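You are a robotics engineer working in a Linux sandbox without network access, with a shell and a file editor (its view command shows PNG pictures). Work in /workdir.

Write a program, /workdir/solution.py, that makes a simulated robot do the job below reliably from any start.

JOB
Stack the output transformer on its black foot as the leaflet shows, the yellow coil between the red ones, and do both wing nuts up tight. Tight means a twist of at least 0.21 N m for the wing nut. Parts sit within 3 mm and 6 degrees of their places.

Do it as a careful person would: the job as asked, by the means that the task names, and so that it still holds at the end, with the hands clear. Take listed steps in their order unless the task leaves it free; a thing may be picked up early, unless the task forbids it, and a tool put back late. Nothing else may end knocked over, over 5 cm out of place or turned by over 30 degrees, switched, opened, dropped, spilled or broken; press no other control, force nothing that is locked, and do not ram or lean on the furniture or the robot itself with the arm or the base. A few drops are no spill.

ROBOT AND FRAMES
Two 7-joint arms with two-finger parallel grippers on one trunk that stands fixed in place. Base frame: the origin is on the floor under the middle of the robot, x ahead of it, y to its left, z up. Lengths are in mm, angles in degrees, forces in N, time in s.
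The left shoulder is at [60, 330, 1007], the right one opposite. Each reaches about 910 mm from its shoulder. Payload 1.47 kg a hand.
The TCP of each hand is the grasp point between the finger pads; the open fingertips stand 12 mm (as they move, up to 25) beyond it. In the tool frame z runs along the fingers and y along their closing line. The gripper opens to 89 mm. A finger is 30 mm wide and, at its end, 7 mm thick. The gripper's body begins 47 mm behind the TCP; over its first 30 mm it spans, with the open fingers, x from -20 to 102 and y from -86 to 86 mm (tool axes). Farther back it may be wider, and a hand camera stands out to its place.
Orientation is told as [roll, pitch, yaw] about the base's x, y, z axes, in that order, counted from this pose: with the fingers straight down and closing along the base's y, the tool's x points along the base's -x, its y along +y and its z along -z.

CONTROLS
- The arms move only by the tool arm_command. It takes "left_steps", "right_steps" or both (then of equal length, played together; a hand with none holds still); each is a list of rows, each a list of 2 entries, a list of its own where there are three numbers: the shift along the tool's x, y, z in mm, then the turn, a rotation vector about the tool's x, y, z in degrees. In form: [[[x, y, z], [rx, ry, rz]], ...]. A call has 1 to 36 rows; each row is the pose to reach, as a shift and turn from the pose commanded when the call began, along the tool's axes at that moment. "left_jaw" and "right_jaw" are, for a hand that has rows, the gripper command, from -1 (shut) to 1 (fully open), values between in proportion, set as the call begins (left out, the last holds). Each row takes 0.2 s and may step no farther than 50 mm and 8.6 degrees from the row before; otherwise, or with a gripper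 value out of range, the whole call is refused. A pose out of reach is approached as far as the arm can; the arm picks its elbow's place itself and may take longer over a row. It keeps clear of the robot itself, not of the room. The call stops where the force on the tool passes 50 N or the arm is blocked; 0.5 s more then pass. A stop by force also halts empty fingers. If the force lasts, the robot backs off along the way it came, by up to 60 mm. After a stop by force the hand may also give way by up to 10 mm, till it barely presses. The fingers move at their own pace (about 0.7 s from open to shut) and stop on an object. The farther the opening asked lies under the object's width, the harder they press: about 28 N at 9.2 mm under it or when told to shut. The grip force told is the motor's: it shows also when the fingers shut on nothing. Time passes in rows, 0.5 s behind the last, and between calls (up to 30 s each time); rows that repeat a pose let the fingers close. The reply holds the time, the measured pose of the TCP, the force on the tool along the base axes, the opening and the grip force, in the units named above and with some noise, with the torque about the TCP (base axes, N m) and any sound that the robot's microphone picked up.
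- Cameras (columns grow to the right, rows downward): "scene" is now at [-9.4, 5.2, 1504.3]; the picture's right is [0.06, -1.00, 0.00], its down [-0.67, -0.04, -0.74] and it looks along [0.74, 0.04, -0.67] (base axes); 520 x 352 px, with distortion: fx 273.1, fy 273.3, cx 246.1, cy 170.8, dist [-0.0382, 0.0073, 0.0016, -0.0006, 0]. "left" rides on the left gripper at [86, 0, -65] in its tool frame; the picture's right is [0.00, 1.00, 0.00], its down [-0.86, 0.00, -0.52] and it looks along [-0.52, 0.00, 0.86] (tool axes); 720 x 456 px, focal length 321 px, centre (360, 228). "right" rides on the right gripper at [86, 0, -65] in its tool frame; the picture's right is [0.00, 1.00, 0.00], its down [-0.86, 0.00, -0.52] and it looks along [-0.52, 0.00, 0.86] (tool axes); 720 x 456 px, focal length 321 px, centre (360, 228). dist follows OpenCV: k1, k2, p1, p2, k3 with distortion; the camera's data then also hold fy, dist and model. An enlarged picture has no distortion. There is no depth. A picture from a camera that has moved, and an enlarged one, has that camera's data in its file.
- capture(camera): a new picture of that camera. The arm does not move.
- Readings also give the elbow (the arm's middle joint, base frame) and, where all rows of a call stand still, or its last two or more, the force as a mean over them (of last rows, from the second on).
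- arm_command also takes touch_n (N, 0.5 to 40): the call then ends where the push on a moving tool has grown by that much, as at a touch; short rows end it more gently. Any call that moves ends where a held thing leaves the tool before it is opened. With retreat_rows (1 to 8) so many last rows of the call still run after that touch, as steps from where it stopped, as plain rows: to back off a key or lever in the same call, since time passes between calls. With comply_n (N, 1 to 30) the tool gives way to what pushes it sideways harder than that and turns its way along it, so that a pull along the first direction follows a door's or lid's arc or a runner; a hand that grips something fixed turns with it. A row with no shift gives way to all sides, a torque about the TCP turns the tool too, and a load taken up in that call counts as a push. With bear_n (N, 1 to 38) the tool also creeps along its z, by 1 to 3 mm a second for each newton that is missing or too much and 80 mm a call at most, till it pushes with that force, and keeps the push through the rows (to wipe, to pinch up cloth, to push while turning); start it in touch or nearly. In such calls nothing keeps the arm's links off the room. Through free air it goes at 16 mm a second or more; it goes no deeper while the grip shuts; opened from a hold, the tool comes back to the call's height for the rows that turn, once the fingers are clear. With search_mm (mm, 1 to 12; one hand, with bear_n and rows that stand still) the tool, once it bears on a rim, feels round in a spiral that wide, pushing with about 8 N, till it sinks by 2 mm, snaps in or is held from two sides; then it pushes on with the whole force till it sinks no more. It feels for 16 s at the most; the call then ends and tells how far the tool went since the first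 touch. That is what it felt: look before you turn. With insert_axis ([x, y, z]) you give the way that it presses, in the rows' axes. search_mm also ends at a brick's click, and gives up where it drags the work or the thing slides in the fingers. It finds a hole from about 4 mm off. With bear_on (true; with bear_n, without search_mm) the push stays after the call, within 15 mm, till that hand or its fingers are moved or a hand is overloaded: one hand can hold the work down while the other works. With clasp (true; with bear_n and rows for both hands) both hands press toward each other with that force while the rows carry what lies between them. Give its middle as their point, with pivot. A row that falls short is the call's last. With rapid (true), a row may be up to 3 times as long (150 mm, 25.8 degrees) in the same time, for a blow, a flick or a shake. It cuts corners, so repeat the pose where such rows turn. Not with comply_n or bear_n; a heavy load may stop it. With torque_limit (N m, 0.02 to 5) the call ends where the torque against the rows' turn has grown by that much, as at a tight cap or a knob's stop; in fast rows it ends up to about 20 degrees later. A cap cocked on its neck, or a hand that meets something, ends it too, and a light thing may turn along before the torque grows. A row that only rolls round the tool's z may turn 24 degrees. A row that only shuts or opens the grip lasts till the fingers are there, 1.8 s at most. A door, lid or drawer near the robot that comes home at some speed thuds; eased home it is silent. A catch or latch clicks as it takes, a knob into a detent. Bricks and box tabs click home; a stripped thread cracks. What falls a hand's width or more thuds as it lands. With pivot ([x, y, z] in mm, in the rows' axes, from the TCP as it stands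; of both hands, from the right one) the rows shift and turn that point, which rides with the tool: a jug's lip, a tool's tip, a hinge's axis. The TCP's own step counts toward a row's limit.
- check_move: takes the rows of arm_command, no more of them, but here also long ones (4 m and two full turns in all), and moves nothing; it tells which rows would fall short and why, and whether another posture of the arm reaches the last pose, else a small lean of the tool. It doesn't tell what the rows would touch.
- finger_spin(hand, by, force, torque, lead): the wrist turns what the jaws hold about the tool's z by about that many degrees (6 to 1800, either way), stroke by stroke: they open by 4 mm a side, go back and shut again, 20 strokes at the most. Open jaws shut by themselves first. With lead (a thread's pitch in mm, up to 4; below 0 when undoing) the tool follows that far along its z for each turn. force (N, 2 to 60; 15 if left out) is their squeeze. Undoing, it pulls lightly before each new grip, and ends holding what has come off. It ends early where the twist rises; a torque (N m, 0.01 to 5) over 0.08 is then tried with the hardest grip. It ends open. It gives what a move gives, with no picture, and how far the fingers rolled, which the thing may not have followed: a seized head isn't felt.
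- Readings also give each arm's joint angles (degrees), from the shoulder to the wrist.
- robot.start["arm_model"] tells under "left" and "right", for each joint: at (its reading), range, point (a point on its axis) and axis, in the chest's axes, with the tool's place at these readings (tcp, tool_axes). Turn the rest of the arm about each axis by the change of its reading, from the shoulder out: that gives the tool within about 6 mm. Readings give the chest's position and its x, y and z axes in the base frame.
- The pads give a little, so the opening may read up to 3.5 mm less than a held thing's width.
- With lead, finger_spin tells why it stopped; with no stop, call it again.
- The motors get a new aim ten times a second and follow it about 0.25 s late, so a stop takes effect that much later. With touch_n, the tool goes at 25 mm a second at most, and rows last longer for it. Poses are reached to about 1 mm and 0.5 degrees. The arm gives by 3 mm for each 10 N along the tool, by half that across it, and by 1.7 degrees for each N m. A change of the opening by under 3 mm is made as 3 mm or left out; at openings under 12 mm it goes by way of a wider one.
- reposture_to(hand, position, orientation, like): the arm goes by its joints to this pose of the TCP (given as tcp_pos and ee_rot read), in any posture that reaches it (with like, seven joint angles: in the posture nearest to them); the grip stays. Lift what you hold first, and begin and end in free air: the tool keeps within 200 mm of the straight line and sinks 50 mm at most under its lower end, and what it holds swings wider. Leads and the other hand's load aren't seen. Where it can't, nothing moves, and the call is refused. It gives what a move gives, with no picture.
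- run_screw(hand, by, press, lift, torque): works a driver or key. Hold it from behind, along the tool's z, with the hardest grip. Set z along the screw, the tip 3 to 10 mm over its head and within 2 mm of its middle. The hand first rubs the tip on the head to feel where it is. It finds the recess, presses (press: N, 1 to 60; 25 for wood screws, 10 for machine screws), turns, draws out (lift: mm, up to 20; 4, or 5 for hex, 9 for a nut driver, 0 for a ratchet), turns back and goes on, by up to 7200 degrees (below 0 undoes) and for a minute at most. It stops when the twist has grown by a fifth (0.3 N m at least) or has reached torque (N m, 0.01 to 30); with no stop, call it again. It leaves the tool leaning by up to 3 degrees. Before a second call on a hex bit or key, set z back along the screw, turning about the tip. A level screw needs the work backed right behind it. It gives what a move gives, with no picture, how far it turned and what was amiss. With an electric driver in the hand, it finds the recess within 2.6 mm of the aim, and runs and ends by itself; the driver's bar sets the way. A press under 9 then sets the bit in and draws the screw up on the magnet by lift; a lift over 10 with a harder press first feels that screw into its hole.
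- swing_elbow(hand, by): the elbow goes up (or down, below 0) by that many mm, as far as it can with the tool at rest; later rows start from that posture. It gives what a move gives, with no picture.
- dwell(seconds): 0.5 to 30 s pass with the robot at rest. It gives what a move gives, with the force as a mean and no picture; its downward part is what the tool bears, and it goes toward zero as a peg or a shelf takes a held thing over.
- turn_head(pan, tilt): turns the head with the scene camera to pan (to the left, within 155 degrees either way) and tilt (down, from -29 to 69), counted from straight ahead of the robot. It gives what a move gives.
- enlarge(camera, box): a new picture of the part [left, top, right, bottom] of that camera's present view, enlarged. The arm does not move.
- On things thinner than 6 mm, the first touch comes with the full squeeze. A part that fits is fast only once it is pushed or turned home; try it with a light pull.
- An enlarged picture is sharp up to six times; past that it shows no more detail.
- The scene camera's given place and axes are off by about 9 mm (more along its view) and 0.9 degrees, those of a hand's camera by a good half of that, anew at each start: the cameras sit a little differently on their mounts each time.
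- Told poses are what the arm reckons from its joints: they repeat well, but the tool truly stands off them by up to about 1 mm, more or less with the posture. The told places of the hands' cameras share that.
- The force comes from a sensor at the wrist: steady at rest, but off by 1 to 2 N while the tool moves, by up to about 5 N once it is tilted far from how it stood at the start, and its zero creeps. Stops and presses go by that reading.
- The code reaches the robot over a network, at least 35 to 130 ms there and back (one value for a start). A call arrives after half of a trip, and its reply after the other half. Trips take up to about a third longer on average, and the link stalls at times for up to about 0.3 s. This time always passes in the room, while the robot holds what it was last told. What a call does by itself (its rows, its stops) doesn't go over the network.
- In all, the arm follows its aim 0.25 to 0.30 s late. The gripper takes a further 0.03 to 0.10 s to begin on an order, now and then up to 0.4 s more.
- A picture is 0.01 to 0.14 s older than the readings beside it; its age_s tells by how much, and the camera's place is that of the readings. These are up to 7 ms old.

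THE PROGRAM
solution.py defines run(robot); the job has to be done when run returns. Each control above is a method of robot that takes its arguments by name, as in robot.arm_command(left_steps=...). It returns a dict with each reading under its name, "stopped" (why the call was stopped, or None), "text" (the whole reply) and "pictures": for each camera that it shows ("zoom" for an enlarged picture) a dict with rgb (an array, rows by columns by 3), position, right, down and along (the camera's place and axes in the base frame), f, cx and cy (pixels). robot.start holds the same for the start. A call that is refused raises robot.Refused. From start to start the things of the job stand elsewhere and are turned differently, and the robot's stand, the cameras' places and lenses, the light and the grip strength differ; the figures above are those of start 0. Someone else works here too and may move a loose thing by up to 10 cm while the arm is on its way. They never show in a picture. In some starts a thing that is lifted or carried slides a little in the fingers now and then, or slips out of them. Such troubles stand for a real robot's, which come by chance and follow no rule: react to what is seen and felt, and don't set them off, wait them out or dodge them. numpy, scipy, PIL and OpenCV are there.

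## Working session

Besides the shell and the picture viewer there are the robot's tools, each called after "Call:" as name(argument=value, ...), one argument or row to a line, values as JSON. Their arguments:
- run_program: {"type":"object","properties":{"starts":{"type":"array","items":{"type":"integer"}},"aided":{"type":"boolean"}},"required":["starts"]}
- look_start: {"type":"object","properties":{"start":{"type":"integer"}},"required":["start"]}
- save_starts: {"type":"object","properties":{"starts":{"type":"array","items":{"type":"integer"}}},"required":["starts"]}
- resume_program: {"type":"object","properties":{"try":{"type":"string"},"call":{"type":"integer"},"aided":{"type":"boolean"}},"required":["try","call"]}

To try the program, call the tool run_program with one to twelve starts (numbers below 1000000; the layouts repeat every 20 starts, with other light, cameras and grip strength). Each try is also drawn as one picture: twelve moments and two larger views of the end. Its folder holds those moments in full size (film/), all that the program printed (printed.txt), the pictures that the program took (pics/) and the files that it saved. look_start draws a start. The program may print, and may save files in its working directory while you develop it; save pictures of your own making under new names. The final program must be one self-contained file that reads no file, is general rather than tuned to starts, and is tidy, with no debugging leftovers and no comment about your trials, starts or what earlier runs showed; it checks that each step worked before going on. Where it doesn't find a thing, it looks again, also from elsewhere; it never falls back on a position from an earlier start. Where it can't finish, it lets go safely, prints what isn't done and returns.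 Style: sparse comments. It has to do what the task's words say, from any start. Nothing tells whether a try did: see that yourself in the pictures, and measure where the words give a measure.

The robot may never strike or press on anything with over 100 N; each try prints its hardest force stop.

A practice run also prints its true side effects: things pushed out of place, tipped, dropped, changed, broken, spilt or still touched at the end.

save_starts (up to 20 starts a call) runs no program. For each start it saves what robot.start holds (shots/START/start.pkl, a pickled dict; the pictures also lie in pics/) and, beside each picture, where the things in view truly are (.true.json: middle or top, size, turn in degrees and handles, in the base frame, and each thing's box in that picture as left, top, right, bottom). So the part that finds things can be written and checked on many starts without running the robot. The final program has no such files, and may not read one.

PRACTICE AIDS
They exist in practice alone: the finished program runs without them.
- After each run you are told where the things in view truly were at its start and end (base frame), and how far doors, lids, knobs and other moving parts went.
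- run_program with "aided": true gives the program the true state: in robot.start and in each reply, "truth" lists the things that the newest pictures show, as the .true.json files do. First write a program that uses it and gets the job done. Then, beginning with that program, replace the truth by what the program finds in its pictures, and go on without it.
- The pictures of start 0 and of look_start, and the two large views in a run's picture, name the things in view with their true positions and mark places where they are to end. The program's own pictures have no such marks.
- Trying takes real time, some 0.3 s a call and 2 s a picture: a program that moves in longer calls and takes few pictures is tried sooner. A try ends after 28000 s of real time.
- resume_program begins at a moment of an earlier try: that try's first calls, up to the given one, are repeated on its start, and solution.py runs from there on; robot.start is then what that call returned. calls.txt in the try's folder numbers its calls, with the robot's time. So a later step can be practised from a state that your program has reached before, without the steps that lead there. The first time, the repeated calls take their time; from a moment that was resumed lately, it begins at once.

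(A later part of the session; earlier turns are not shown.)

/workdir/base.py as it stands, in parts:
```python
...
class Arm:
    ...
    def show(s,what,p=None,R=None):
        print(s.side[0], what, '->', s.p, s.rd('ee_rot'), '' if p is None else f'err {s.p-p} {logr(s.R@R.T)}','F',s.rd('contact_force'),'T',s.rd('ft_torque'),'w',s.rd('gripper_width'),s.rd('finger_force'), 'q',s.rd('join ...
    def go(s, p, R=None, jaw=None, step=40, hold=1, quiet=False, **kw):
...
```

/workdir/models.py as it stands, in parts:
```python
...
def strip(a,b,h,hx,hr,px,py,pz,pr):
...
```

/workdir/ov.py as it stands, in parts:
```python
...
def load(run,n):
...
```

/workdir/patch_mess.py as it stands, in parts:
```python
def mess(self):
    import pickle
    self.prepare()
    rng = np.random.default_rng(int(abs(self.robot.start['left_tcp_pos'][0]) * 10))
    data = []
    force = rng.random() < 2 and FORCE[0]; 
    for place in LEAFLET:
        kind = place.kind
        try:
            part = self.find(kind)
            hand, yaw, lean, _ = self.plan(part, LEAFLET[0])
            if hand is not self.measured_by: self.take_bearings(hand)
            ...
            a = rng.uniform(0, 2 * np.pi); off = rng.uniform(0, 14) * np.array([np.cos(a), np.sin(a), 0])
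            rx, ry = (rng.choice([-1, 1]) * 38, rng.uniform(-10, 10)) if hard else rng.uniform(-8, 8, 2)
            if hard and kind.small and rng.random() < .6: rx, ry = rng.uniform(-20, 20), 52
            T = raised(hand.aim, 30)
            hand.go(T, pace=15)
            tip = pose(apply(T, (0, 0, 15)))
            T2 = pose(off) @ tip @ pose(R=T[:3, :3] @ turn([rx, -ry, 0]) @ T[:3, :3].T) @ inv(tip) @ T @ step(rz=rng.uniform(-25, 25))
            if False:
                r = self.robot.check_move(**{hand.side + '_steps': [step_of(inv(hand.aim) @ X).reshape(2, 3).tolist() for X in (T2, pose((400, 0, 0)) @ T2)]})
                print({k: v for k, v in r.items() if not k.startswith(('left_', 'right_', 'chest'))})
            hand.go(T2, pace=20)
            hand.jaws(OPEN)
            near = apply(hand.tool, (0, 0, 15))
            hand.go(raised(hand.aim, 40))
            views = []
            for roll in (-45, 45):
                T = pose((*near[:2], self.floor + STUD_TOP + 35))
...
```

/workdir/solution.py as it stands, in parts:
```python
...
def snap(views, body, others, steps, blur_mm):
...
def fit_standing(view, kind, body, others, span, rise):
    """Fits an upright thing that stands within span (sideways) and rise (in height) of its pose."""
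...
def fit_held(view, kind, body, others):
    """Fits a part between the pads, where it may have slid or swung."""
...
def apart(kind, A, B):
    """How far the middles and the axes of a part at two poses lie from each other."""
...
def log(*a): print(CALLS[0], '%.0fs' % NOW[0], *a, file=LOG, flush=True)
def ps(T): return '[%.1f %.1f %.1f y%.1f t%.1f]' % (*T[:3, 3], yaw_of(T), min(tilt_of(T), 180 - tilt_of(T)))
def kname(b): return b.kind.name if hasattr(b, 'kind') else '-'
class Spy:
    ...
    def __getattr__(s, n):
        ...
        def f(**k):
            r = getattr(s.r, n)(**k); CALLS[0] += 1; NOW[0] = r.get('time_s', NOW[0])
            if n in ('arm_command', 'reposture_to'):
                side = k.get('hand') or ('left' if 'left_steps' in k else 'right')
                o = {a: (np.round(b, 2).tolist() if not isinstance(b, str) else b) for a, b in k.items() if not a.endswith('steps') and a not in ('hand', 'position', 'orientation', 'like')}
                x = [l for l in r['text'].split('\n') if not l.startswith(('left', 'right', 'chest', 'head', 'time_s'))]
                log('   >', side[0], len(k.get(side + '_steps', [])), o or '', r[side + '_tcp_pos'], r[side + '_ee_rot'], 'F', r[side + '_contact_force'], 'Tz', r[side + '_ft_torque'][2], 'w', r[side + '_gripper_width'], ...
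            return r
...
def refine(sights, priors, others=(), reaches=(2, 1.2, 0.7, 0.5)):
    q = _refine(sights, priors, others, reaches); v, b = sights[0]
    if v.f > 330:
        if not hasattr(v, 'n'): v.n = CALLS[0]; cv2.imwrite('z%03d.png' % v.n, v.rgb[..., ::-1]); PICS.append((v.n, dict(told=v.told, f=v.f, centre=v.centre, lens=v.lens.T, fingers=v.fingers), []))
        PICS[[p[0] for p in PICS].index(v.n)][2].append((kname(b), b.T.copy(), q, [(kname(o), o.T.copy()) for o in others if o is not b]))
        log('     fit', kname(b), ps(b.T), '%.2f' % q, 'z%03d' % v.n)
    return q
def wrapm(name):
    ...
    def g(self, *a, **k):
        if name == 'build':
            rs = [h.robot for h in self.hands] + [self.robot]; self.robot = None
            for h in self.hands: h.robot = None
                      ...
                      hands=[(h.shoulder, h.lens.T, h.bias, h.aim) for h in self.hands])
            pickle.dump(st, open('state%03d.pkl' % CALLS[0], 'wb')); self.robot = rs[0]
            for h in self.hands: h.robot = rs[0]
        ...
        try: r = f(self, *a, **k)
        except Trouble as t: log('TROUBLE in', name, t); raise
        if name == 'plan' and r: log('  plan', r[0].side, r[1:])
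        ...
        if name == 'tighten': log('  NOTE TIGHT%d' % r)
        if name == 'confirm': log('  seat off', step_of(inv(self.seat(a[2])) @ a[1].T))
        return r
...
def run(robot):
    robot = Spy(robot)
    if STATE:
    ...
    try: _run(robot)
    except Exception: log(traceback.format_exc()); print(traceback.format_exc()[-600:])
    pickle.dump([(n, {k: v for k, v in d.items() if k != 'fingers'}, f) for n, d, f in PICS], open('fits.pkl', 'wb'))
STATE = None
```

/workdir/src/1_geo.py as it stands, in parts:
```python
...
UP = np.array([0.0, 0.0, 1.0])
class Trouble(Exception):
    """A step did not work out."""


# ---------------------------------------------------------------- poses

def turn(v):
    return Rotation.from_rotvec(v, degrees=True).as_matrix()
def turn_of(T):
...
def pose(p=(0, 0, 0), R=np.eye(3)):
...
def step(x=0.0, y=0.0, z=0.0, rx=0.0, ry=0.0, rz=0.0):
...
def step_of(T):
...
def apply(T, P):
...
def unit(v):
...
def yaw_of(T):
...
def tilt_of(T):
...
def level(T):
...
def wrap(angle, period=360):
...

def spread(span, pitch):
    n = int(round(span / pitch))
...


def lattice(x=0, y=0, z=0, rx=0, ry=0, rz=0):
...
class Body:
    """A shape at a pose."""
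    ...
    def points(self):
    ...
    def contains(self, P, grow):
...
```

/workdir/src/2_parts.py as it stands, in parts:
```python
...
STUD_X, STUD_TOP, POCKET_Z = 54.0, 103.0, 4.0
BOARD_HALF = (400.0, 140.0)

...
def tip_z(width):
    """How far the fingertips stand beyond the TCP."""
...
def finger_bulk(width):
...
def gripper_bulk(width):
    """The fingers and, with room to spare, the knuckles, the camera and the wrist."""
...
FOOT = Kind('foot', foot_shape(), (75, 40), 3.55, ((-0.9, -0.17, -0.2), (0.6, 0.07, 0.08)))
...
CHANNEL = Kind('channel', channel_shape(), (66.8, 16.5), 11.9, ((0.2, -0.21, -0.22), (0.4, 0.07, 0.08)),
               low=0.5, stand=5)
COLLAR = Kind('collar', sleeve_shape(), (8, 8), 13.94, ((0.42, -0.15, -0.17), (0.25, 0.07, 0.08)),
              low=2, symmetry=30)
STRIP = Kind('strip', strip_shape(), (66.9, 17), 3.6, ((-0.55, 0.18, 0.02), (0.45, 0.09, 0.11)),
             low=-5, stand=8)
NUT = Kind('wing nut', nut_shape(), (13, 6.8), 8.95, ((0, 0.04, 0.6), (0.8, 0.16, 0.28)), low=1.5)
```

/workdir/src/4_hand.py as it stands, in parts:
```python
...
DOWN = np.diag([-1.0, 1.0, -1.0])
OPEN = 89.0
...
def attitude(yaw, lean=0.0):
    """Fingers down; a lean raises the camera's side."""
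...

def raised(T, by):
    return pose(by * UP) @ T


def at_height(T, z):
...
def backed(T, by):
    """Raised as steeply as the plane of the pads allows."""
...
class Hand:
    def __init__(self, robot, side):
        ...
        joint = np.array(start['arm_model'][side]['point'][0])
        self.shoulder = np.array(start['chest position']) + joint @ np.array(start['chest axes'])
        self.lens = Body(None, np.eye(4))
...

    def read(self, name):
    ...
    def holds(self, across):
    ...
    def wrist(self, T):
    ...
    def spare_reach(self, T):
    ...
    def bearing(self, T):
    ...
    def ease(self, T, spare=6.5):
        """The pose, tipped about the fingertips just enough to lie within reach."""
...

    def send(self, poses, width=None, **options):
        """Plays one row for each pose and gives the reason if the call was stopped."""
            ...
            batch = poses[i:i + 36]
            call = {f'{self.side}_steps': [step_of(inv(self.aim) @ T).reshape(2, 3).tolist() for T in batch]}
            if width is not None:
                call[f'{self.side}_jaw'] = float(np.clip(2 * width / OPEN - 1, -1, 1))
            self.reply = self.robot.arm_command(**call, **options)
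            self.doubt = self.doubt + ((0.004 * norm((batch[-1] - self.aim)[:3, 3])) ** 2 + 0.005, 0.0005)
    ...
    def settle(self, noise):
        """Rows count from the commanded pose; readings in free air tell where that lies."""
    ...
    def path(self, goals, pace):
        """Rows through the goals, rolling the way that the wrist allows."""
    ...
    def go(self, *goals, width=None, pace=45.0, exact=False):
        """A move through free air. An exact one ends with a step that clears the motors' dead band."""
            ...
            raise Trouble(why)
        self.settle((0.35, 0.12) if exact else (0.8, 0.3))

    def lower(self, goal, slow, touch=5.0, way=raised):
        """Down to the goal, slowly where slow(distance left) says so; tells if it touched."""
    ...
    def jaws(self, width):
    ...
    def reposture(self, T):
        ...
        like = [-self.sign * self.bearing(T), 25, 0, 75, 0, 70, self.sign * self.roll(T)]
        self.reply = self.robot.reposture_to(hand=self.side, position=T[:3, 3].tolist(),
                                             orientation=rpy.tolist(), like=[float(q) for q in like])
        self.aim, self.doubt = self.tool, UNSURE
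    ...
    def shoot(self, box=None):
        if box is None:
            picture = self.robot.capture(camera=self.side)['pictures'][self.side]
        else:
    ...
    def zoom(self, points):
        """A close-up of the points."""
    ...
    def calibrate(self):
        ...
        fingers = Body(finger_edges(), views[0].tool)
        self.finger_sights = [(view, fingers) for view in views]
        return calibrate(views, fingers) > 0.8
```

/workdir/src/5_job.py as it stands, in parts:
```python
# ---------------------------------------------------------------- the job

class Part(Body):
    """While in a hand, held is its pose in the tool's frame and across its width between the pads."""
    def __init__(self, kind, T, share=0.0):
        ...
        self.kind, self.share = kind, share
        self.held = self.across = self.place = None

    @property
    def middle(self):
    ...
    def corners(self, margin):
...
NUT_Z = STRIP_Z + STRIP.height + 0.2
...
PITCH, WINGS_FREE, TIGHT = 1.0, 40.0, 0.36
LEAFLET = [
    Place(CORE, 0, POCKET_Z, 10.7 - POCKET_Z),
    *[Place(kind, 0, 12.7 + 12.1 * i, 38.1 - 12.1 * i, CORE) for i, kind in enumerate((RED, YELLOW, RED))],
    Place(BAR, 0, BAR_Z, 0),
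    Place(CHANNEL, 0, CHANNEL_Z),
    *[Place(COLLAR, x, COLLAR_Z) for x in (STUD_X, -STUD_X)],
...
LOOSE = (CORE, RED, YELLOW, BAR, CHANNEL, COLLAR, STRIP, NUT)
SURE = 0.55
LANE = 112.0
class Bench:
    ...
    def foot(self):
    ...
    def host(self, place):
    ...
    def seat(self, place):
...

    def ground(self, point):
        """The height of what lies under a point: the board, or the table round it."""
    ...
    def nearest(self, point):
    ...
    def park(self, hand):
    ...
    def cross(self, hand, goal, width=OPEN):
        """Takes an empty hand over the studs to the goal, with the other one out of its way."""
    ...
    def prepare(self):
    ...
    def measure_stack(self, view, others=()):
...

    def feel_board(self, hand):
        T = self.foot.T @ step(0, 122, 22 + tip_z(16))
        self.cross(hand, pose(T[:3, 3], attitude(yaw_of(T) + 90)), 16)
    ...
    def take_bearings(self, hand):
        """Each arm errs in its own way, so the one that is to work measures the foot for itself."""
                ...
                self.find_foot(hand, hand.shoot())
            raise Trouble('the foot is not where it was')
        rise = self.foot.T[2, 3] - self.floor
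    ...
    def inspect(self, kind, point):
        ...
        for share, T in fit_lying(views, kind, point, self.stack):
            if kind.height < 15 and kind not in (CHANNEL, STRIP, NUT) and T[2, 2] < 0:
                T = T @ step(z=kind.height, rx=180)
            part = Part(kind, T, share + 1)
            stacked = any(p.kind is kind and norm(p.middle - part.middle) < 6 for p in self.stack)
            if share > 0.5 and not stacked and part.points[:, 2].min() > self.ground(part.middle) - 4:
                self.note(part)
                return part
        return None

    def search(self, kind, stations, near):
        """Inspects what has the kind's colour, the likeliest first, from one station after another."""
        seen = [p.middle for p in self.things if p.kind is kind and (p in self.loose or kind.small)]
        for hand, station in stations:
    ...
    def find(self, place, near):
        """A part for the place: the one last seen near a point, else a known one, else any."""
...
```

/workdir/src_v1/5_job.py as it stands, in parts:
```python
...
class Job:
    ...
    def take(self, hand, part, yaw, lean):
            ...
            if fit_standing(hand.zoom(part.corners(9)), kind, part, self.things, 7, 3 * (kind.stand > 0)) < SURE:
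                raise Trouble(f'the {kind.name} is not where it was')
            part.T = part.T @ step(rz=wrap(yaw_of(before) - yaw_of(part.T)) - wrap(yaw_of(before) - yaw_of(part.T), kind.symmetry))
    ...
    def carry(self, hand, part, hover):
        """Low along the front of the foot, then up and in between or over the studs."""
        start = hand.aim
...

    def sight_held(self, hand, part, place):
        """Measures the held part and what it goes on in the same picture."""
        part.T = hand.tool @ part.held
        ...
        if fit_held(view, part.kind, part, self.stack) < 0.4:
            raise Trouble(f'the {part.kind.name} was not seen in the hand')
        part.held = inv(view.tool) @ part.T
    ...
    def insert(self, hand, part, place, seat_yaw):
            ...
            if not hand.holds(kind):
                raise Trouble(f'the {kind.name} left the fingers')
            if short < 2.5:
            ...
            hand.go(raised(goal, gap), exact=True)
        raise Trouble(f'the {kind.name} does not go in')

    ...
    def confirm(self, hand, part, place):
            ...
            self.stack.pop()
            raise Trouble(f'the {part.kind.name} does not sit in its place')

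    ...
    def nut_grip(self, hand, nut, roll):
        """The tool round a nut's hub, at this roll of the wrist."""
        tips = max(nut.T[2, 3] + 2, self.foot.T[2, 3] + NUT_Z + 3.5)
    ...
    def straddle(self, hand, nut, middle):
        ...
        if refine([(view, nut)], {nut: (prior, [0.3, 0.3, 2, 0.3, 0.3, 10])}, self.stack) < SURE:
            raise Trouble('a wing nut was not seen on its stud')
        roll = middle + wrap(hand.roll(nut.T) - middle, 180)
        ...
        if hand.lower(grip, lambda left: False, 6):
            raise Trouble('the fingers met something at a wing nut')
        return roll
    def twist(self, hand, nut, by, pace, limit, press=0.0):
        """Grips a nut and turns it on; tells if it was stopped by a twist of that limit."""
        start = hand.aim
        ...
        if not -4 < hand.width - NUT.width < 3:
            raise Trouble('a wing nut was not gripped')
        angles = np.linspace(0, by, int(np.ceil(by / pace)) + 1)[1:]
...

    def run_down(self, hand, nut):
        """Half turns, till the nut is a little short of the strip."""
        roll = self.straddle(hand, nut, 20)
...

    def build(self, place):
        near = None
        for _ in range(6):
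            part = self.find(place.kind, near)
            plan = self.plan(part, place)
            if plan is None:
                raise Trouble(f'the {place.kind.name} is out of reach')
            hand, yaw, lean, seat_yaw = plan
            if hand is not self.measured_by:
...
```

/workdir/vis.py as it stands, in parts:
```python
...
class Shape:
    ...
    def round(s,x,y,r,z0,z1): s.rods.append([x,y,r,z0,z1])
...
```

```bash
cd /workdir && mv src/5_job.py src/5_bench.py && python3 - <<'E'
def sub(f,a,b):
    s=open(f).read(); assert s.count(a)==1,(f,a,s.count(a)); open(f,'w').write(s.replace(a,b))
sub('src/1_geo.py','''def spread(span, pitch):''','''def facing(T, yaw, symmetry):
    """Of the level poses that look alike, the one whose yaw is nearest to this."""
    return step(*T[:3, 3], rz=yaw + wrap(yaw_of(T) - yaw, symmetry))


def spread(span, pitch):''')
sub('src/2_parts.py',"BOARD_HALF = (400.0, 140.0)","BOARD_HALF, BOARD_THICK = np.array([400.0, 140.0]), 12.0")
f='src/4_hand.py'
sub(f,'''def raised(T, by):''','''def lean_of(tool):
    return 180 - tilt_of(tool)


def raised(T, by):''')
sub(f,'''    def send(self, poses, width=None, **options):''','''    def rows(self, poses):
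        return {f'{self.side}_steps': [step_of(inv(self.aim) @ T).reshape(2, 3).tolist() for T in poses]}

    def reaches(self, *goals):
        rows = self.path(goals, 50)
        reply = self.robot.check_move(**self.rows(rows[::-(len(rows) // 36 + 1)][::-1]))
        return 'fall short' not in reply['text']

    def send(self, poses, width=None, **options):''')
sub(f,'''            call = {f'{self.side}_steps': [step_of(inv(self.aim) @ T).reshape(2, 3).tolist() for T in batch]}
''','''            call = self.rows(batch)
''')
sub(f,'''        self.settle((0.35, 0.12) if exact else (0.8, 0.3))
''','''        if exact and (abs(step_of(inv(rows[-1]) @ self.tool)) > 4).any():
            raise Trouble(f'the {self.side} arm fell short')
        self.settle((0.35, 0.12) if exact else (0.8, 0.3))
''')
sub(f,'''        self.finger_sights = [(view, fingers) for view in views]
        return calibrate(views, fingers) > 0.8
''','''        if calibrate(views, fingers) > 0.8:
            self.finger_sights = [(view, fingers) for view in views]
        return bool(self.finger_sights)
''')
f='src/5_bench.py'
sub(f,"# ---------------------------------------------------------------- the job","# ---------------------------------------------------------------- the bench")
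sub(f,"        self.held = self.across = self.place = None\n","        self.held = self.across = self.place = None\n        self.inspected = False\n")
sub(f,'''            if kind.height < 15 and kind not in (CHANNEL, STRIP, NUT) and T[2, 2] < 0:
                T = T @ step(z=kind.height, rx=180)
            part = Part(kind, T, share + 1)
            stacked = any(p.kind is kind and norm(p.middle - part.middle) < 6 for p in self.stack)
            if share > 0.5 and not stacked and part.points[:, 2].min() > self.ground(part.middle) - 4:
''','''            part = Part(kind, T, share + 1)
            alike = [p for p in self.stack if np.allclose(p.kind.half, kind.half, atol=1)]
            stacked = any(norm(p.middle - part.middle) < 7 for p in alike)
            if share > 0.5 and not stacked and part.points[:, 2].min() > self.ground(part.middle) - 4:
                part.inspected = True
''')
sub(f,"[p.middle for p in self.things if p.kind is kind and (p in self.loose or kind.small)]","[p.middle for p in self.loose if p.kind is kind]")
sub(f,"step(0, 122, 22 + tip_z(16))","step(0, 128, 22 + tip_z(16))")
sub(f,'''    def ground(self, point):''','''    def sits(self, part, place, within):
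        off = apply(inv(self.seat(place)), part.T[:3, 3])
        off[2] = max(off[2], 0) if part.kind is NUT else off[2]
        askew = abs(wrap(yaw_of(part.T) - yaw_of(self.foot.T), 180)) * (not part.kind.small)
        return norm(off) < within and max(askew, tilt_of(part.T) / (1 + part.kind.small)) < 4

    def ground(self, point):''')
E
cat > src/6_job.py <<'E'
# ---------------------------------------------------------------- the job

class Job(Bench):
    def __init__(self, robot):
        super().__init__(robot)
        self.mishaps = (Trouble, robot.Refused)
        self.part = None

    # ---- gripping

    def obstacles(self, part):
        """Points on the stack, and on the other loose parts."""
        rivals = self.rivals(part)
        others = [p.points for p in self.loose if p not in rivals]
        return np.vstack([p.points for p in self.stack]), np.vstack(others + [np.zeros(3)])

    def grip(self, part, yaw, lean):
        """The tool's pose for taking an upright part, turned by yaw from the part's own frame."""
        kind, T = part.kind, level(part.T)
        low = max(kind.low, min(self.floor - T[2, 3], 0) + 1.2) + 12 * np.sin(np.radians(abs(lean)))
        middle = (max(low, 0) + kind.height) / 2
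        R = attitude(yaw, lean)
        return T @ pose(middle * UP - R[:, 2] * (tip_z(kind.width) - (middle - low) / -R[2, 2]), R)

    def plan(self, part, place):
        """The hand, grip and turn at the seat that serve with the least lean, if any do."""
        kind, options = part.kind, []
        turns = range(0, 360, kind.symmetry), range(0, 360, 30 if kind.small else 180)
        for hand, yaw, seat_yaw in product(self.hands, *turns):
            for lean in range(0, 22):
                take = self.grip(part, yaw, lean)
                put = self.seat(place) @ step(rz=seat_yaw - yaw) @ inv(level(part.T)) @ take
                if hand.spare_reach(raised(put, place.depth + 10)) >= 8:
                    tipped = norm(turn_of(inv(take) @ hand.ease(raised(take, 8))))
                    rolls = abs(hand.roll(take)), abs(hand.roll(put))
                    if tipped < 3.5 and max(rolls) < 160:
                        options.append((lean + tipped + sum(rolls) / 100, take, hand, yaw, lean, seat_yaw))
                    break
        stack, loose = self.obstacles(part)
        for _, take, *plan in sorted(options, key=lambda o: o[0]):
            low, above = Body(gripper_bulk(kind.width + 14), take), Body(gripper_bulk(OPEN), raised(take, 30))
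            if not (low.contains(stack, 3) or above.contains(stack, 3) or low.contains(loose, 0)):
                return plan
        return None

    def headroom(self, part, take, width):
        """How far back from a grip the fingers stand clear over the part."""
        rise = part.points[:, 2].max() + 4 - Body(finger_bulk(width), take).bottom
        return rise / (backed(take, 1) - take)[2, 3]

    def pinch(self, hand, part, take, across, room, overlap):
        """Comes down round a part and shuts; a touch on the way may leave the grip shallower."""
        width = min(across + room, OPEN)
        hand.go(backed(take, self.headroom(part, take, width)), width=width, exact=True)
        if hand.lower(take, lambda left: left < 4, 6, backed):
            if norm((hand.tool - take)[:3, 3]) > max(overlap - 3, 2):
                return False
            hand.go(backed(hand.aim, 0.8 + tip_z(across) - tip_z(width)))
        hand.jaws(0)
        if not hand.holds(across):
            return False
        self.loose.remove(part)
        part.across, part.held = across, inv(hand.tool) @ part.T
        part.held[1, 3] -= apply(inv(hand.tool), part.middle)[1]
        return True

    def take(self, hand, part, yaw, lean):
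        """Looks again from just above and tells if it then got hold of the part."""
        kind = part.kind
        overlap = kind.height - kind.low
        self.cross(hand, raised(self.grip(part, yaw, lean), overlap + 26))
        for _ in range(3):
            before = part.T
            share = fit_standing(hand.zoom(part.corners(9)), kind, part, self.things, 7, 3 * (kind.stand > 0))
            if share < (SURE if part.inspected else 0.68):
                part.T = before
                raise Trouble(f'the {kind.name} is not where it was')
            part.T = facing(part.T, yaw_of(before), kind.symmetry)
            moved = step_of(inv(before) @ part.T)
            if norm(moved[:3]) < 6 and abs(moved[5]) < 15:
                break
            hand.go(raised(self.grip(part, yaw, lean), overlap + 26))
        if not self.pinch(hand, part, self.grip(part, yaw, lean), kind.width, 14, overlap):
            return False
        part.held = pose(part.held[:3, 3], inv(attitude(0, lean)))
        return True

    # ---- standing up a part that can't be taken to its place as it lies

    def any_grips(self, part):
        """Cost, tool's pose, width and overlap of each grip that fits the part."""
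        P, (stack, loose) = part.shape.marks[:, :3], self.obstacles(part)
        ground = min(self.ground(part.middle), part.points[:, 2].min() + 1)
        shifts = (0, 5, -5) if part.kind.small else (0, 10, -10, 25, -25)
        for axis, sign in product(range(3), (1, -1)):
            across, y = np.ptp(P[:, axis]), sign * part.T[:3, axis]
            if across > OPEN - 8 or abs(y[2]) > 0.75:
                continue
            faces = P[abs(P[:, axis] - P[:, axis].min() - across / 2) > across / 2 - 0.7]
            middle, z = apply(part.T, (faces.min(0) + faces.max(0)) / 2), unit(y[2] * y - UP)
            shut, wide = gripper_bulk(across), gripper_bulk(across + 9)
            for lean, shift in product(range(-45, 66, 5), shifts):
                T = pose(middle, np.c_[np.cross(y, z), y, z]) @ step(shift, ry=lean) @ step(-shift) @ step(shift)
                Q = apply(inv(T) @ part.T, faces)
                Q = Q[abs(Q[:, 0]) < 13]
                for depth in (9, 6, 4, 2, 0) if len(Q) > 3 else ():
                    take, overlap = T @ step(z=depth - tip_z(across)), depth - Q[:, 2].min()
                    hull = Body(wide, take)
                    clear = min(hull.bottom, Body(shut, take).bottom) > ground + 0.6
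                    if clear and overlap > 3 and not hull.contains(stack, 2):
                        crowded = hull.contains(loose, 0.5)
                        cost = 40 * crowded + 0.4 * abs(shift) + 0.3 * lean_of(take) - 3 * min(overlap, 10)
                        yield cost, take, across, overlap
                        if not crowded:
                            break

    def free_spot(self, part):
        """A place on the board near the part and the robot, clear of all things and their rests."""
        taken = apply(inv(self.board), np.vstack(self.rests + [p.points for p in self.things]))[:, :2]
        studs = apply(inv(self.board) @ self.foot.T, [(-STUD_X, 0, 0), (STUD_X, 0, 0)])[:, :2]
        half = np.array([part.kind.half[0], np.clip(part.kind.half[0], 28, 38)])
        here = apply(inv(self.board), part.middle)[:2]

        def worth(p):
            room = min((abs(taken - p) - half).max(1).min(), norm(studs - p, axis=1).min() - 125, 28)
            return room - 0.04 * norm(p - here) + 0.06 * p[1] - 0.03 * abs(p[0])

        spots = product(*[spread(size - 5, 10) for size in BOARD_HALF - half])
        return apply(self.board, (*max(map(np.array, spots), key=worth), 0))

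    def stances(self, part):
        """Cost and pose, on a free spot, of each way to leave a part: upright, nearly so, or as it lay."""
        kind, tilt, spot = part.kind, tilt_of(part.T), pose(self.free_spot(part))
        axis = unit(np.cross(UP, part.T[2, :3]) + 1e-9)
        steady = 0.65 * np.degrees(np.arctan2(min(kind.half), kind.height / 2))
        for left in [*np.arange(0, min(tilt, steady) + 1e-6, steady / 4), *[tilt] * int(tilt > steady)]:
            for yaw in range(0, 360, 90 if kind.half[0] < 50 else 180):
                tipped = Part(kind, step(rz=yaw_of(self.board) + yaw) @ pose(R=turn(-left * axis)))
                T = spot @ step(*-tipped.middle[:2], -tipped.points[:, 2].min()) @ tipped.T
                yield 0.4 * left if left <= steady else 200 + 60 * T[0, 2], T

    def puts(self, hand, stances, held, across):
        """Cost and tool's pose for each stance that the hand can reach with this hold."""
        hull, tool = gripper_bulk(across + 7), inv(held)
        for cost, T in stances:
            put = T @ tool
            if lean_of(put) < 66:
                drop = max(self.floor + 1.5 - Body(hull, put).bottom, 0)
                if drop < 16 and self.serves(hand, put):
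                    yield cost + 2.5 * drop + 0.3 * lean_of(put) + abs(hand.roll(put)) / 30, raised(put, drop)

    def serves(self, hand, T):
        return abs(hand.roll(T)) < 155 and hand.spare_reach(raised(T, 8)) > 7

    def way_over(self, start, end):
        """Up, across and down, as high as the studs make it necessary."""
        line = apply(inv(self.foot.T), np.linspace(start[:3, 3], end[:3, 3], 20))[:, :2]
        reach = LANE + 2.5 * max(lean_of(start), lean_of(end))
        by_studs = (abs(line) < (STUD_X + reach, reach)).all(1).any()
        high = max(self.floor + (STUD_TOP + 65 if by_studs else 75), start[2, 3])
        return at_height(start, high), at_height(end, high), end

    def put_down(self, hand, part, put):
        hand.go(backed(hand.aim, 6), pace=3)
        hand.go(*self.way_over(hand.aim, raised(put, 16)), pace=25)
        hand.lower(raised(put, -4), lambda left: left < 9, 4)
        part.T, part.held = hand.tool @ part.held, None
        hand.jaws(part.across + 7)
        hand.go(backed(hand.aim, self.headroom(part, hand.aim, hand.width) + 10), pace=15)

    def rearrange(self, part, misses):
        """Takes a part in whatever way it allows, sets it down better and tells if that worked."""
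        hand = self.nearest(part.middle)
        self.take_bearings(hand)
        if part.kind is COLLAR:
            part.T = part.T @ step(rz=np.degrees(np.arctan2(part.T[2, 1], part.T[2, 0])))
        stances, options = list(self.stances(part)), []
        for cost, take, across, overlap in self.any_grips(part):
            if self.serves(hand, take):
                options += [(cost + more + abs(hand.roll(take)) / 30, take, put, across, overlap)
                            for more, put in self.puts(hand, stances, inv(take) @ part.T, across)]
        others, refused = np.vstack(self.obstacles(part)), []
        for _, take, put, across, overlap in sorted(options, key=lambda o: o[0]):
            like = [np.allclose(take[:3, :3], a[:3, :3], atol=0.2) and np.allclose(put[:3, :3], b[:3, :3], atol=0.2)
                    for a, b in refused]
            if any(like) or Body(gripper_bulk(across + 7), put).contains(others, 4):
                continue
            above = backed(take, self.headroom(part, take, across + 9) + 20)
            if len(refused) >= misses and hand.reaches(above, take, *self.way_over(take, put)):
                self.cross(hand, above, min(across + 9, OPEN))
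                if not self.pinch(hand, part, take, across, 9, overlap):
                    return False
                self.put_down(hand, part, put @ inv(take) @ hand.tool)
                return True
            refused.append((take, put))
        raise Trouble(f'the {part.kind.name} lies where it cannot be gripped')

    # ---- placing

    def carry(self, hand, part, hover):
        """Low along the front of the foot, then up and in between or over the studs."""
        start = hand.aim
        low = self.floor + 32 - part.held[2, 3] * start[2, 2]
        x, y, _ = apply(inv(self.foot.T), start[:3, 3])
        if abs(x) < STUD_X + LANE and y < LANE - 10:
            low = max(hover[2, 3], low + STUD_TOP - 20)
        corner = apply(self.foot.T, (x, LANE, 0))
        stage = pose(hover[:3, 3] + LANE * self.foot.T[:3, 1], hover[:3, :3])
        hand.go(raised(start, 6), pace=3)
        hand.go(at_height(start, low), at_height(pose(corner, start[:3, :3]), low),
                at_height(stage, low), stage, hover, pace=32, exact=True)

    def sight_held(self, hand, part, place):
        """Measures the held part and what it goes on in the same picture."""
        part.T, host = hand.tool @ part.held, self.host(place)
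        entry = self.seat(place) @ step(z=place.depth - 12)
        view = hand.zoom(np.vstack([part.corners(5), Part(part.kind, entry).corners(3)]))
        if fit_held(view, part.kind, part, self.stack) < 0.4:
            raise Trouble(f'the {part.kind.name} was not seen in the hand')
        part.held = inv(view.tool) @ part.T
        if host is not self.foot:
            refine([(view, host)], {host: (host.T, [0.5, 0.5, 0.2, 0.1, 0.1, 0.5])}, self.stack + [part])
        elif self.measure_stack(view, [part]) < 0.2 and len(self.stack) == 1:
            self.measured_by = None
            raise Trouble('the foot is not where it was')

    def seated_tool(self, part, place, seat_yaw):
        return self.seat(place) @ step(rz=seat_yaw) @ inv(part.held)

    def insert(self, hand, part, place, seat_yaw):
        kind = part.kind
        gap = place.depth + (14 if kind.small else 9)
        self.carry(hand, part, raised(self.seated_tool(part, place, seat_yaw), gap))
        for attempt in range(4):
            for _ in range(3):
                self.sight_held(hand, part, place)
                goal = self.seated_tool(part, place, seat_yaw)
                if hand.spare_reach(raised(goal, place.depth)) < -8:
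                    raise Trouble(f'the {kind.name} has swung in the fingers')
                off = step_of(inv(hand.ease(raised(goal, gap))) @ hand.tool)
                if norm(off[:3]) < 3 and norm(off[3:]) < 3:
                    break
                hand.go(raised(goal, gap), exact=True)
            hand.go(raised(goal, place.depth + 4), exact=True)
            hand.lower(raised(goal, -3), lambda left: left < 7 or left > place.depth - 1)
            for _ in range(2):
                short = hand.tool[2, 3] - goal[2, 3]
                if 2.5 < short < place.depth + 2 and (place.over_studs or attempt > 0) and hand.holds(kind.width):
                    hand.send([hand.aim] * 5, bear_n=6, search_mm=2, insert_axis=(-hand.aim[2, :3]).tolist())
            short = hand.tool[2, 3] - goal[2, 3]
            if not hand.holds(kind.width):
                raise Trouble(f'the {kind.name} left the fingers')
            if short < 2.5:
                return
            hand.go(raised(hand.aim, gap - short), pace=5)
            hand.go(raised(goal, gap), exact=True)
        raise Trouble(f'the {kind.name} does not go in')

    def release(self, hand, part):
        part.T, part.held = hand.tool @ part.held, None
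        hand.jaws(part.kind.width + 10)
        clear = max(part.kind.height - part.kind.low, 0) + 20
        hand.go(at_height(hand.aim, max(hand.aim[2, 3] + clear, self.floor + STUD_TOP + 32)), pace=15)
        hand.jaws(OPEN)

    def confirm(self, hand, part, place):
        view = hand.zoom(np.vstack([part.corners(8), apply(self.foot.T, [(place.x, 0, STUD_TOP + 5)])]))
        part.T = step(*self.seat(place)[:3, 3], rz=yaw_of(part.T))
        sd = [2, 2, 1, 0.3, 0.3, 0.01 if part.kind is COLLAR else 3]
        share = refine([(view, part)], {part: (part.T, sd)}, self.stack)
        if place.host is FOOT:
            before = self.foot.T
            self.measure_stack(view, [part])
        elif share > 0.8:
            core = self.host(place)
            known = at_height(core.T, part.T[2, 3] - place.z)
            refine([(view, core)], {core: (known, [1, 1, 0.05, 0.02, 0.02, 1])}, self.stack + [part])
        if share < 0.5 or not self.sits(part, place, 2.5):
            raise Trouble(f'the {part.kind.name} does not sit in its place')

    def recover(self):
        """Empties the hand that was at work and backs it off; gives where its part was last."""
        hand, part = self.active, self.part
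        if part in self.loose:
            self.loose.remove(part)
        if part and part.held is not None:
            part.T = hand.tool @ part.held
            if hand.holds(part.across):
                puts = list(self.puts(hand, self.stances(part), part.held, part.across))
                as_held = pose(self.free_spot(part) + hand.aim[:3, 3] - part.T[:3, 3], hand.aim[:3, :3])
                self.put_down(hand, part, min(puts, key=lambda o: o[0])[1] if puts else as_held)
            part.held = None
        if hand:
            if hand.read('finger_force') > 5:
                hand.jaws(hand.width + 8)
            hand.go(backed(hand.aim, 25), pace=10)
        return part and part.middle

    def build(self, place):
        """Gets one part into its place, whatever happens to it on the way."""
        self.part, near, awkward, misses = None, None, False, 0
        for attempt in range(14):
            try:
                if attempt:
                    near = self.recover()
                part = self.part = self.find(place, near)
                if part is None:
                    raise Stuck(f'no {place.kind.name} was found')
                if self.sits(part, place, 2.5):
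                    self.loose.remove(part)
                else:
                    plan = not awkward and tilt_of(part.T) < 3.5 and self.plan(part, place)
                    if not plan:
                        awkward = not self.rearrange(part, misses % 4) and misses % 2 == 0
                        misses += awkward
                        continue
                    hand, yaw, lean, seat_yaw = plan
                    self.take_bearings(hand)
                    awkward = not self.take(hand, part, yaw, lean)
                    if awkward:
                        continue
                    self.insert(hand, part, place, seat_yaw)
                    self.release(hand, part)
                    self.confirm(hand, part, place)
                part.place, self.part = place, None
                self.stack.append(part)
                return
            except self.mishaps:
                pass
        raise Stuck(f'the {place.kind.name} could not be placed')

    # ---- the wing nuts

    def nut_grip(self, hand, nut, roll):
        """The tool round a nut's hub, at this roll of the wrist."""
        tips = max(nut.T[2, 3] + 2, self.foot.T[2, 3] + NUT_Z + 3.5)
        T = at_height(self.seat(nut.place), tips + tip_z(NUT.width))
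        return hand.ease(pose(T[:3, 3], attitude(hand.bearing(T) + 180)), 7) @ step(rz=-roll)

    def sight_nut(self, hand, nut, middle):
        """Looks how the wings stand; gives how far the nut is from the strip."""
        roll = middle + wrap(hand.roll(nut.T) - middle, 180)
        self.cross(hand, raised(self.nut_grip(hand, nut, roll), 32))
        view, stud = hand.zoom(nut.corners(9)), self.seat(nut.place)
        nut.T = step(*stud[:2, 3], stud[2, 3] - 3.5, rz=yaw_of(nut.T))
        snap([view], nut, self.stack, lattice(spread(0.6, 0.6), spread(0.6, 0.6), spread(5, 1), rz=spread(90, 5)), 0.7)
        prior = step(*stud[:2, 3], nut.T[2, 3], rz=yaw_of(nut.T))
        if refine([(view, nut)], {nut: (prior, [0.3, 0.3, 2, 0.3, 0.3, 10])}, self.stack) < SURE:
            raise Trouble('a wing nut was not seen on its stud')
        return nut.T[2, 3] - self.foot.T[2, 3] - NUT_Z

    def straddle(self, hand, nut, middle):
        """Sets the fingers beside the wings; gives the wrist's roll."""
        roll = middle + wrap(hand.roll(nut.T) - middle, 180)
        grip = self.nut_grip(hand, nut, roll)
        hand.go(raised(grip, 20), raised(grip, 18), width=WINGS_FREE)
        if hand.lower(grip, lambda left: False, 6):
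            raise Trouble('the fingers met something at a wing nut')
        return roll

    def twist(self, hand, nut, by, pace, limit, press=0.0):
        """Grips a nut and turns it on; tells if it was stopped by a twist of that limit."""
        start = hand.aim
        hand.jaws(0)
        if not hand.holds(NUT.width):
            raise Trouble('a wing nut was not gripped')
        angles = np.linspace(0, by, int(np.ceil(by / pace)) + 1)[1:]
        why = hand.send([start @ step(z=press + PITCH * a / 360, rz=a) for a in angles], torque_limit=limit)
        turned = (yaw_of(start) - yaw_of(hand.tool) + 90) % 360 - 90
        nut.T = step(*nut.T[:2, 3], nut.T[2, 3] - PITCH * turned / 360, rz=yaw_of(hand.tool))
        return bool(why)

    def run_down(self, hand, nut):
        """Half turns, till the nut is a little short of the strip."""
        top = self.seat(nut.place)[2, 3]
        if nut.T[2, 3] > top - 2:
            nut.T = at_height(nut.T, top)
        roll = self.straddle(hand, nut, 20)
        for stroke in range(20):
            stopped = self.twist(hand, nut, roll + 90, 22.5, 0.15, press=1.0 * (stroke < 2))
            hand.jaws(WINGS_FREE)
            if stopped or nut.T[2, 3] - self.foot.T[2, 3] < NUT_Z + 1.0:
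                return
            roll = 90
            hand.send([self.nut_grip(hand, nut, r) for r in spread(90, 22.5)])

    def tighten(self, hand, nut):
        """One slow stroke; if the nut stops, small steps till the twist at rest shows it tight."""
        roll = self.straddle(hand, nut, 70)
        zero, tight = hand.twist, False
        if self.twist(hand, nut, min(roll + 155, 140), 4, 0.25):
            for _ in range(14):
                hand.send([hand.aim @ step(rz=1.2)] * 2)
                tight = hand.twist - zero > TIGHT
                if tight:
                    hand.send([hand.aim @ step(rz=-2)])
                    break
        hand.jaws(WINGS_FREE)
        return tight

    def do_up(self):
        """Turn and turn about, so that the channel comes down level, till both nuts prove tight."""
        nuts, proofs, misses = self.stack[-2:], 0, 0
        hand = self.nearest(self.foot.middle)
        for i in range(40):
            nut = nuts[(i + 1) % 2]
            try:
                self.take_bearings(hand)
                if self.sight_nut(hand, nut, 20 if i < 2 else 70) > 3:
                    self.run_down(hand, nut)
                    proofs = 0
                else:
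                    proofs = proofs + 1 if self.tighten(hand, nut) else 0
            except self.mishaps:
                proofs, misses = 0, misses + 1
                hand.jaws(WINGS_FREE)
                hand.go(raised(hand.aim, 25), pace=10)
                if misses % 2 == 0:
                    self.stack.remove(nut)
                    self.build(nut.place, nut)
                    nuts[(i + 1) % 2] = self.stack[-1]
            if proofs == 3:
                return
        raise Stuck('the wing nuts are not tight')

    # ---- the whole job

    def work(self):
        if not self.stack:
            self.prepare()
        for place in LEAFLET[len(self.stack) - 1:]:
            self.build(place)
        self.do_up()
        self.park(self.active)

    def withdraw(self):
        try:
            self.recover()
            if self.active:
                self.park(self.active)
        except self.mishaps as trouble:
            print('The hand could not be taken clear:', trouble)


def run(robot):
    job = Job(robot)
    try:
        job.work()
    except (Stuck, *job.mishaps) as trouble:
        left = [place.kind.name for place in LEAFLET[max(len(job.stack) - 1, 0):]]
        print(f'Stopped: {trouble}. Not done:', ', '.join(left + ['tightening the wing nuts']))
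        job.withdraw()
E
python3 - <<'E'
def sub(f,a,b):
    s=open(f).read(); assert s.count(a)==1,(f,a,s.count(a)); open(f,'w').write(s.replace(a,b))
f='/workdir/src/6_job.py'
sub(f,"T = pose(middle, np.c_[np.cross(y, z), y, z]) @ step(shift, ry=lean) @ step(-shift) @ step(shift)","T = pose(middle, np.c_[np.cross(y, z), y, z]) @ step(ry=lean) @ step(shift)")
sub(f,"            before = self.foot.T\n","")
sub(f,'''    def build(self, place):
        """Gets one part into its place, whatever happens to it on the way."""
        self.part, near, awkward, misses = None, None, False, 0
        for attempt in range(14):
            try:
                if attempt:
                    near = self.recover()
''','''    def build(self, place, lost=None):
        """Gets one part into its place, whatever happens to it on the way."""
        self.part, awkward, misses = lost, False, 0
        for attempt in range(14):
            try:
                near = self.recover() if attempt or lost else None
''')
sub(f,'''                        awkward = not self.rearrange(part, misses % 4) and misses % 2 == 0
                        misses += awkward
''','''                        awkward = False
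                        misses += not self.rearrange(part, misses % 4)
''')
sub('/workdir/src/1_geo.py','''    """A step did not work out."""
''','''    """A step did not work out."""


class Stuck(Exception):
    """The job can't be finished."""
''')
E
cat > dev.py <<'E'


# ---- DEV TAIL
import pickle, time, os, io, traceback
np.set_printoptions(precision=2, suppress=True, linewidth=220)
LOG = open('log.txt', 'w'); CALLS = [0]; NOW = [0]; PICS = []; QUIET = [0]
def log(*a): print(CALLS[0], '%.0fs' % NOW[0], *a, file=LOG, flush=True)
def ps(T): return '[%.1f %.1f %.1f y%.1f t%.1f]' % (*T[:3, 3], yaw_of(T), min(tilt_of(T), 180 - tilt_of(T)))
def kname(b): return b.kind.name if hasattr(b, 'kind') else '-'
class Spy:
    def __init__(s, r): s.r = r; s.start = r.start; s.Refused = r.Refused
    def __getattr__(s, n):
        if n in ('r',) or n.startswith('__'): raise AttributeError(n)
        def f(**k):
            try: r = getattr(s.r, n)(**k)
            except s.Refused as e: log('TROUBLE in call REFUSED', n, e); raise
            CALLS[0] += 1; NOW[0] = r.get('time_s', NOW[0])
            if n == 'check_move': log('   check', r['text'][:160])
            if n in ('arm_command', 'reposture_to'):
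                side = k.get('hand') or ('left' if 'left_steps' in k else 'right')
                o = {a: (np.round(b, 2).tolist() if not isinstance(b, str) else b) for a, b in k.items() if not a.endswith('steps') and a not in ('hand', 'position', 'orientation', 'like')}
                x = [l for l in r['text'].split('\n') if not l.startswith(('left', 'right', 'chest', 'head', 'time_s'))]
                log('   >', side[0], len(k.get(side + '_steps', [])), o or '', r[side + '_tcp_pos'], r[side + '_ee_rot'], 'F', r[side + '_contact_force'], 'Tz', r[side + '_ft_torque'][2], 'w', r[side + '_gripper_width'], ' '.join(x)[:230])
            return r
        return f
def keep(v, b, q, others):
    if v.f > 330:
        if not hasattr(v, 'n'): v.n = getattr(v, 'call', CALLS[0]); cv2.imwrite('z%03d.png' % v.n, v.rgb[..., ::-1]); PICS.append((v.n, dict(told=v.told, f=v.f, centre=v.centre, lens=v.lens.T, w=getattr(v, 'w', 89)), []))
        if v.n in [p[0] for p in PICS]: PICS[[p[0] for p in PICS].index(v.n)][2].append((kname(b), b.T.copy(), q, [(kname(o), o.T.copy()) for o in others if o is not b]))
_shoot = Hand.shoot
def shoot(self, box=None):
    v = _shoot(self, box); v.call, v.w = CALLS[0], self.width; return v
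Hand.shoot = shoot
_refine = refine
def refine(sights, priors, others=(), reaches=(2, 1.2, 0.7, 0.5)):
    q = _refine(sights, priors, others, reaches); v, b = sights[0]
    if v.f > 330 and not QUIET[0]:
        for w, c in sights:
            if c is b: keep(w, b, q, others)
        log('     fit', kname(b), ps(b.T), '%.2f' % q, 'z%03d' % v.n)
    return q
_lying = fit_lying
def fit_lying(views, kind, middle, others, **k):
    QUIET[0] = 1; F = _lying(views, kind, middle, others, **k); QUIET[0] = 0
    for v in views: keep(v, Part(kind, F[0][1]), F[0][0], others)
    log('     lying', kind.name, middle.round(), ' '.join('%.2f' % q + ps(T) for q, T in [F[0]] + [f for f in F if apart(kind, f[1], F[0][1]) > 4][:1]), [v.call for v in views])
    return F
SINGLE = {'K' + k.name: k for k in LOOSE + (FOOT,)}; SINGLE.update({'P%d' % i: p for i, p in enumerate(LEAFLET)}); SINGLE.update({'S' + k.name: k.shape for k in LOOSE + (FOOT,)})
CLS = dict(Part=Part, Body=Body, View=View, Hand=Hand, Shape=Shape); SINGLE.update(CLS)
class Pk(pickle.Pickler):
    def persistent_id(s, o): return 'robot' if isinstance(o, Spy) else next((k for k, v in SINGLE.items() if v is o), None)
class Un(pickle.Unpickler):
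    def persistent_load(s, k): return SINGLE[k]
def save_state(self):
    for h in self.hands:
        for v, _ in h.finger_sights: v.blurred = {}
    st = {k: v for k, v in self.__dict__.items() if k != 'mishaps'}; rs = [h.reply for h in self.hands]
    for h in self.hands: h.reply = {k: v for k, v in h.reply.items() if k != 'pictures'}
    with open('state%03d.pkl' % CALLS[0], 'wb') as f: Pk(f).dump(st)
def wrapm(name):
    f = getattr(Job, name)
    def g(self, *a, **k):
        if name in ('build', 'do_up'): save_state(self)
        if name == 'build': log('BUILD', len(self.stack) - 1, a[0].kind.name, '' if len(self.stack) > 1 else ' '.join(p.kind.name[:3] + '%.2f' % p.share for p in self.loose))
        if name == 'do_up': log('BUILD 11 up')
        if name == 'pinch': log('  pinch', ps(a[2]), np.array(a[3:]))
        if name == 'put_down': log('  NOTE PUT'); log('  put', ps(a[2]), ps(a[2] @ a[1].held))
        try: r = f(self, *a, **k)
        except Trouble as t:
            if not hasattr(t, 'told'): t.told = 1; log('TROUBLE in', name, t)
            raise
        if name == 'plan': log('  plan', r and (r[0].side, r[1:]))
        if name == 'pinch' and not r: log('  NOTE MISS')
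        if name == 'inspect': log('  NOTE', 'I(%s)' % (r and '%.2f,%.0f' % (r.share - 1, tilt_of(r.T))))
        if name == 'feel_board': log('  felt %.1f' % r)
        if name == 'sight_held': log('  held', step_of(inv(pose(R=DOWN)) @ a[1].held))
        if name == 'tighten': log('  NOTE', 'T' if r else 't')
        if name == 'run_down': log('  NOTE R')
        if name == 'confirm': log('  seat off', step_of(inv(self.seat(a[2])) @ a[1].T))
        return r
    setattr(Job, name, g)
for n in 'build plan take insert confirm sight_held tighten run_down find recover pinch put_down rearrange inspect feel_board do_up sight_nut take_bearings release'.split(): wrapm(n)
_run = run; _init = Job.__init__
def run(robot):
    robot = Spy(robot)
    if STATE:
        SINGLE['robot'] = robot; st = Un(io.BytesIO(STATE)).load(); CALLS[0] = FROM; del SINGLE['robot']
        def init(self, r): self.__dict__.update(st); self.mishaps = (Trouble, r.Refused)
        Job.__init__ = init
    try: _run(robot)
    except Exception: log(traceback.format_exc()); print(traceback.format_exc()[-500:])
    pickle.dump(PICS, open('fits.pkl', 'wb'))
E
rm patch.py; ./mk.sh; python3 -m pyflakes solution.py 2>/dev/null | head; python3 -c "import solution"
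```

```text
(no output)
```

Call:
run_program(
  starts=[0,3],
)

```text
start 0: the program ran to its end; ended at 1036 s after 531 calls; force stops 0; side effects: none; picture: runs/023_start0/film.png
truly, at the start (base frame, mm): three-legged iron core middle [756.0, 170.0, 782.0], turned -90.0 degrees; red coil middle [706.0, 305.0, 763.0], turned -90.0 degrees; yellow coil middle [788.0, 305.0, 763.0], turned -90.0 degrees; red coil middle [624.0, 305.0, 763.0], turned -90.0 degrees; iron bar middle [656.0, 170.0, 771.0], turned -90.0 degrees; steel clamp channel middle [711.0, -260.0, 768.0], turned -90.0 degrees; terminal strip middle [781.0, -260.0, 770.0], turned -90.0 degrees; white collar middle [641.0, -230.0, 764.0], turned -90.0 degrees; white collar middle [641.0, -290.0, 764.0], turned -90.0 degrees; wing nut middle [691.0, -410.0, 766.0], turned -20.0 degrees; wing nut middle [771.0, -410.0, 766.0], turned 10.0 degrees; teal t-shirt middle [684.0, 491.0, 789.0], its own corners (two of the hem, then the upper outer ends) [[692.0, 398.0, 748.0], [665.0, 502.0, 747.0], [813.0, 411.0, 757.0], [624.0, 422.0, 746.0]], the middle of its top edge [716.0, 602.0, 750.0], 12% lying open; transformer foot middle [696.0, -50.0, 808.0], turned -90.0 degrees; transformer board middle [686.0, -50.0, 758.0], turned -90.0 degrees
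truly, at the end (base frame, mm): three-legged iron core middle [695.0, -51.0, 786.0], turned -89.0 degrees; red coil middle [695.0, -52.0, 780.0], turned -89.0 degrees; yellow coil middle [695.0, -52.0, 792.0], turned -89.0 degrees; red coil middle [696.0, -51.0, 804.0], turned -89.0 degrees; steel clamp channel middle [696.0, -51.0, 821.0], turned -90.0 degrees; terminal strip middle [695.0, -50.0, 847.0], turned -90.0 degrees; white collar middle [695.0, 3.0, 834.0], turned -82.0 degrees; wing nut middle [691.0, -410.0, 766.0], turned -20.0 degrees; wing nut middle [695.0, 3.0, 860.0], turned 29.0 degrees; teal t-shirt middle [684.0, 491.0, 789.0], its own corners (two of the hem, then the upper outer ends) [[692.0, 398.0, 748.0], [665.0, 502.0, 747.0], [813.0, 411.0, 757.0], [624.0, 422.0, 746.0]], the middle of its top edge [716.0, 602.0, 750.0], 12% lying open; folded teal t-shirt middle [707.0, -633.0, 774.0], turned -89.0 degrees; folded teal t-shirt middle [713.0, -628.0, 754.0], turned -91.0 degrees; transformer foot middle [695.0, -51.0, 808.0], turned -90.0 degrees; transformer board middle [686.0, -50.0, 758.0], turned -90.0 degrees
Stopped: the wing nut could not be placed. Not done: wing nut, tightening the wing nuts

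start 3: the program ran to its end; ended at 898 s after 527 calls; force stops 0; side effects: none; picture: runs/023_start3/film.png
truly, at the start (base frame, mm): three-legged iron core middle [756.0, 170.0, 782.0], turned -90.0 degrees; red coil middle [706.0, 305.0, 763.0], turned -90.0 degrees; yellow coil middle [788.0, 305.0, 763.0], turned -90.0 degrees; red coil middle [624.0, 305.0, 763.0], turned -90.0 degrees; iron bar middle [656.0, 170.0, 771.0], turned -90.0 degrees; steel clamp channel middle [711.0, -260.0, 768.0], turned -90.0 degrees; terminal strip middle [781.0, -260.0, 770.0], turned -90.0 degrees; white collar middle [641.0, -230.0, 764.0], turned -90.0 degrees; white collar middle [641.0, -290.0, 764.0], turned -90.0 degrees; wing nut middle [691.0, -410.0, 766.0], turned -20.0 degrees; wing nut middle [771.0, -410.0, 766.0], turned 10.0 degrees; transformer foot middle [696.0, -50.0, 808.0], turned -90.0 degrees; transformer board middle [686.0, -50.0, 758.0], turned -90.0 degrees; folded teal t-shirt middle [707.0, -633.0, 774.0], turned -89.0 degrees; folded teal t-shirt middle [713.0, -628.0, 754.0], turned -91.0 degrees
truly, at the end (base frame, mm): three-legged iron core middle [696.0, -51.0, 786.0], turned -91.0 degrees; red coil middle [696.0, -51.0, 780.0], turned -91.0 degrees; yellow coil middle [695.0, -51.0, 792.0], turned -91.0 degrees; red coil middle [696.0, -51.0, 804.0], turned -91.0 degrees; iron bar middle [697.0, -51.0, 818.0], turned -90.0 degrees; steel clamp channel middle [697.0, -51.0, 821.0], turned -91.0 degrees; terminal strip middle [697.0, -50.0, 846.0], turned -90.0 degrees; wing nut middle [697.0, 4.0, 854.0], turned -29.0 degrees; teal t-shirt middle [684.0, 491.0, 789.0], its own corners (two of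 the hem, then the upper outer ends) [[692.0, 398.0, 748.0], [665.0, 502.0, 747.0], [813.0, 411.0, 757.0], [624.0, 422.0, 746.0]], the middle of its top edge [716.0, 602.0, 750.0], 12% lying open; folded teal t-shirt middle [707.0, -633.0, 774.0], turned -89.0 degrees; folded teal t-shirt middle [713.0, -628.0, 754.0], turned -91.0 degrees; transformer foot middle [696.0, -50.0, 808.0], turned -91.0 degrees; transformer board middle [686.0, -50.0, 758.0], turned -90.0 degrees
```

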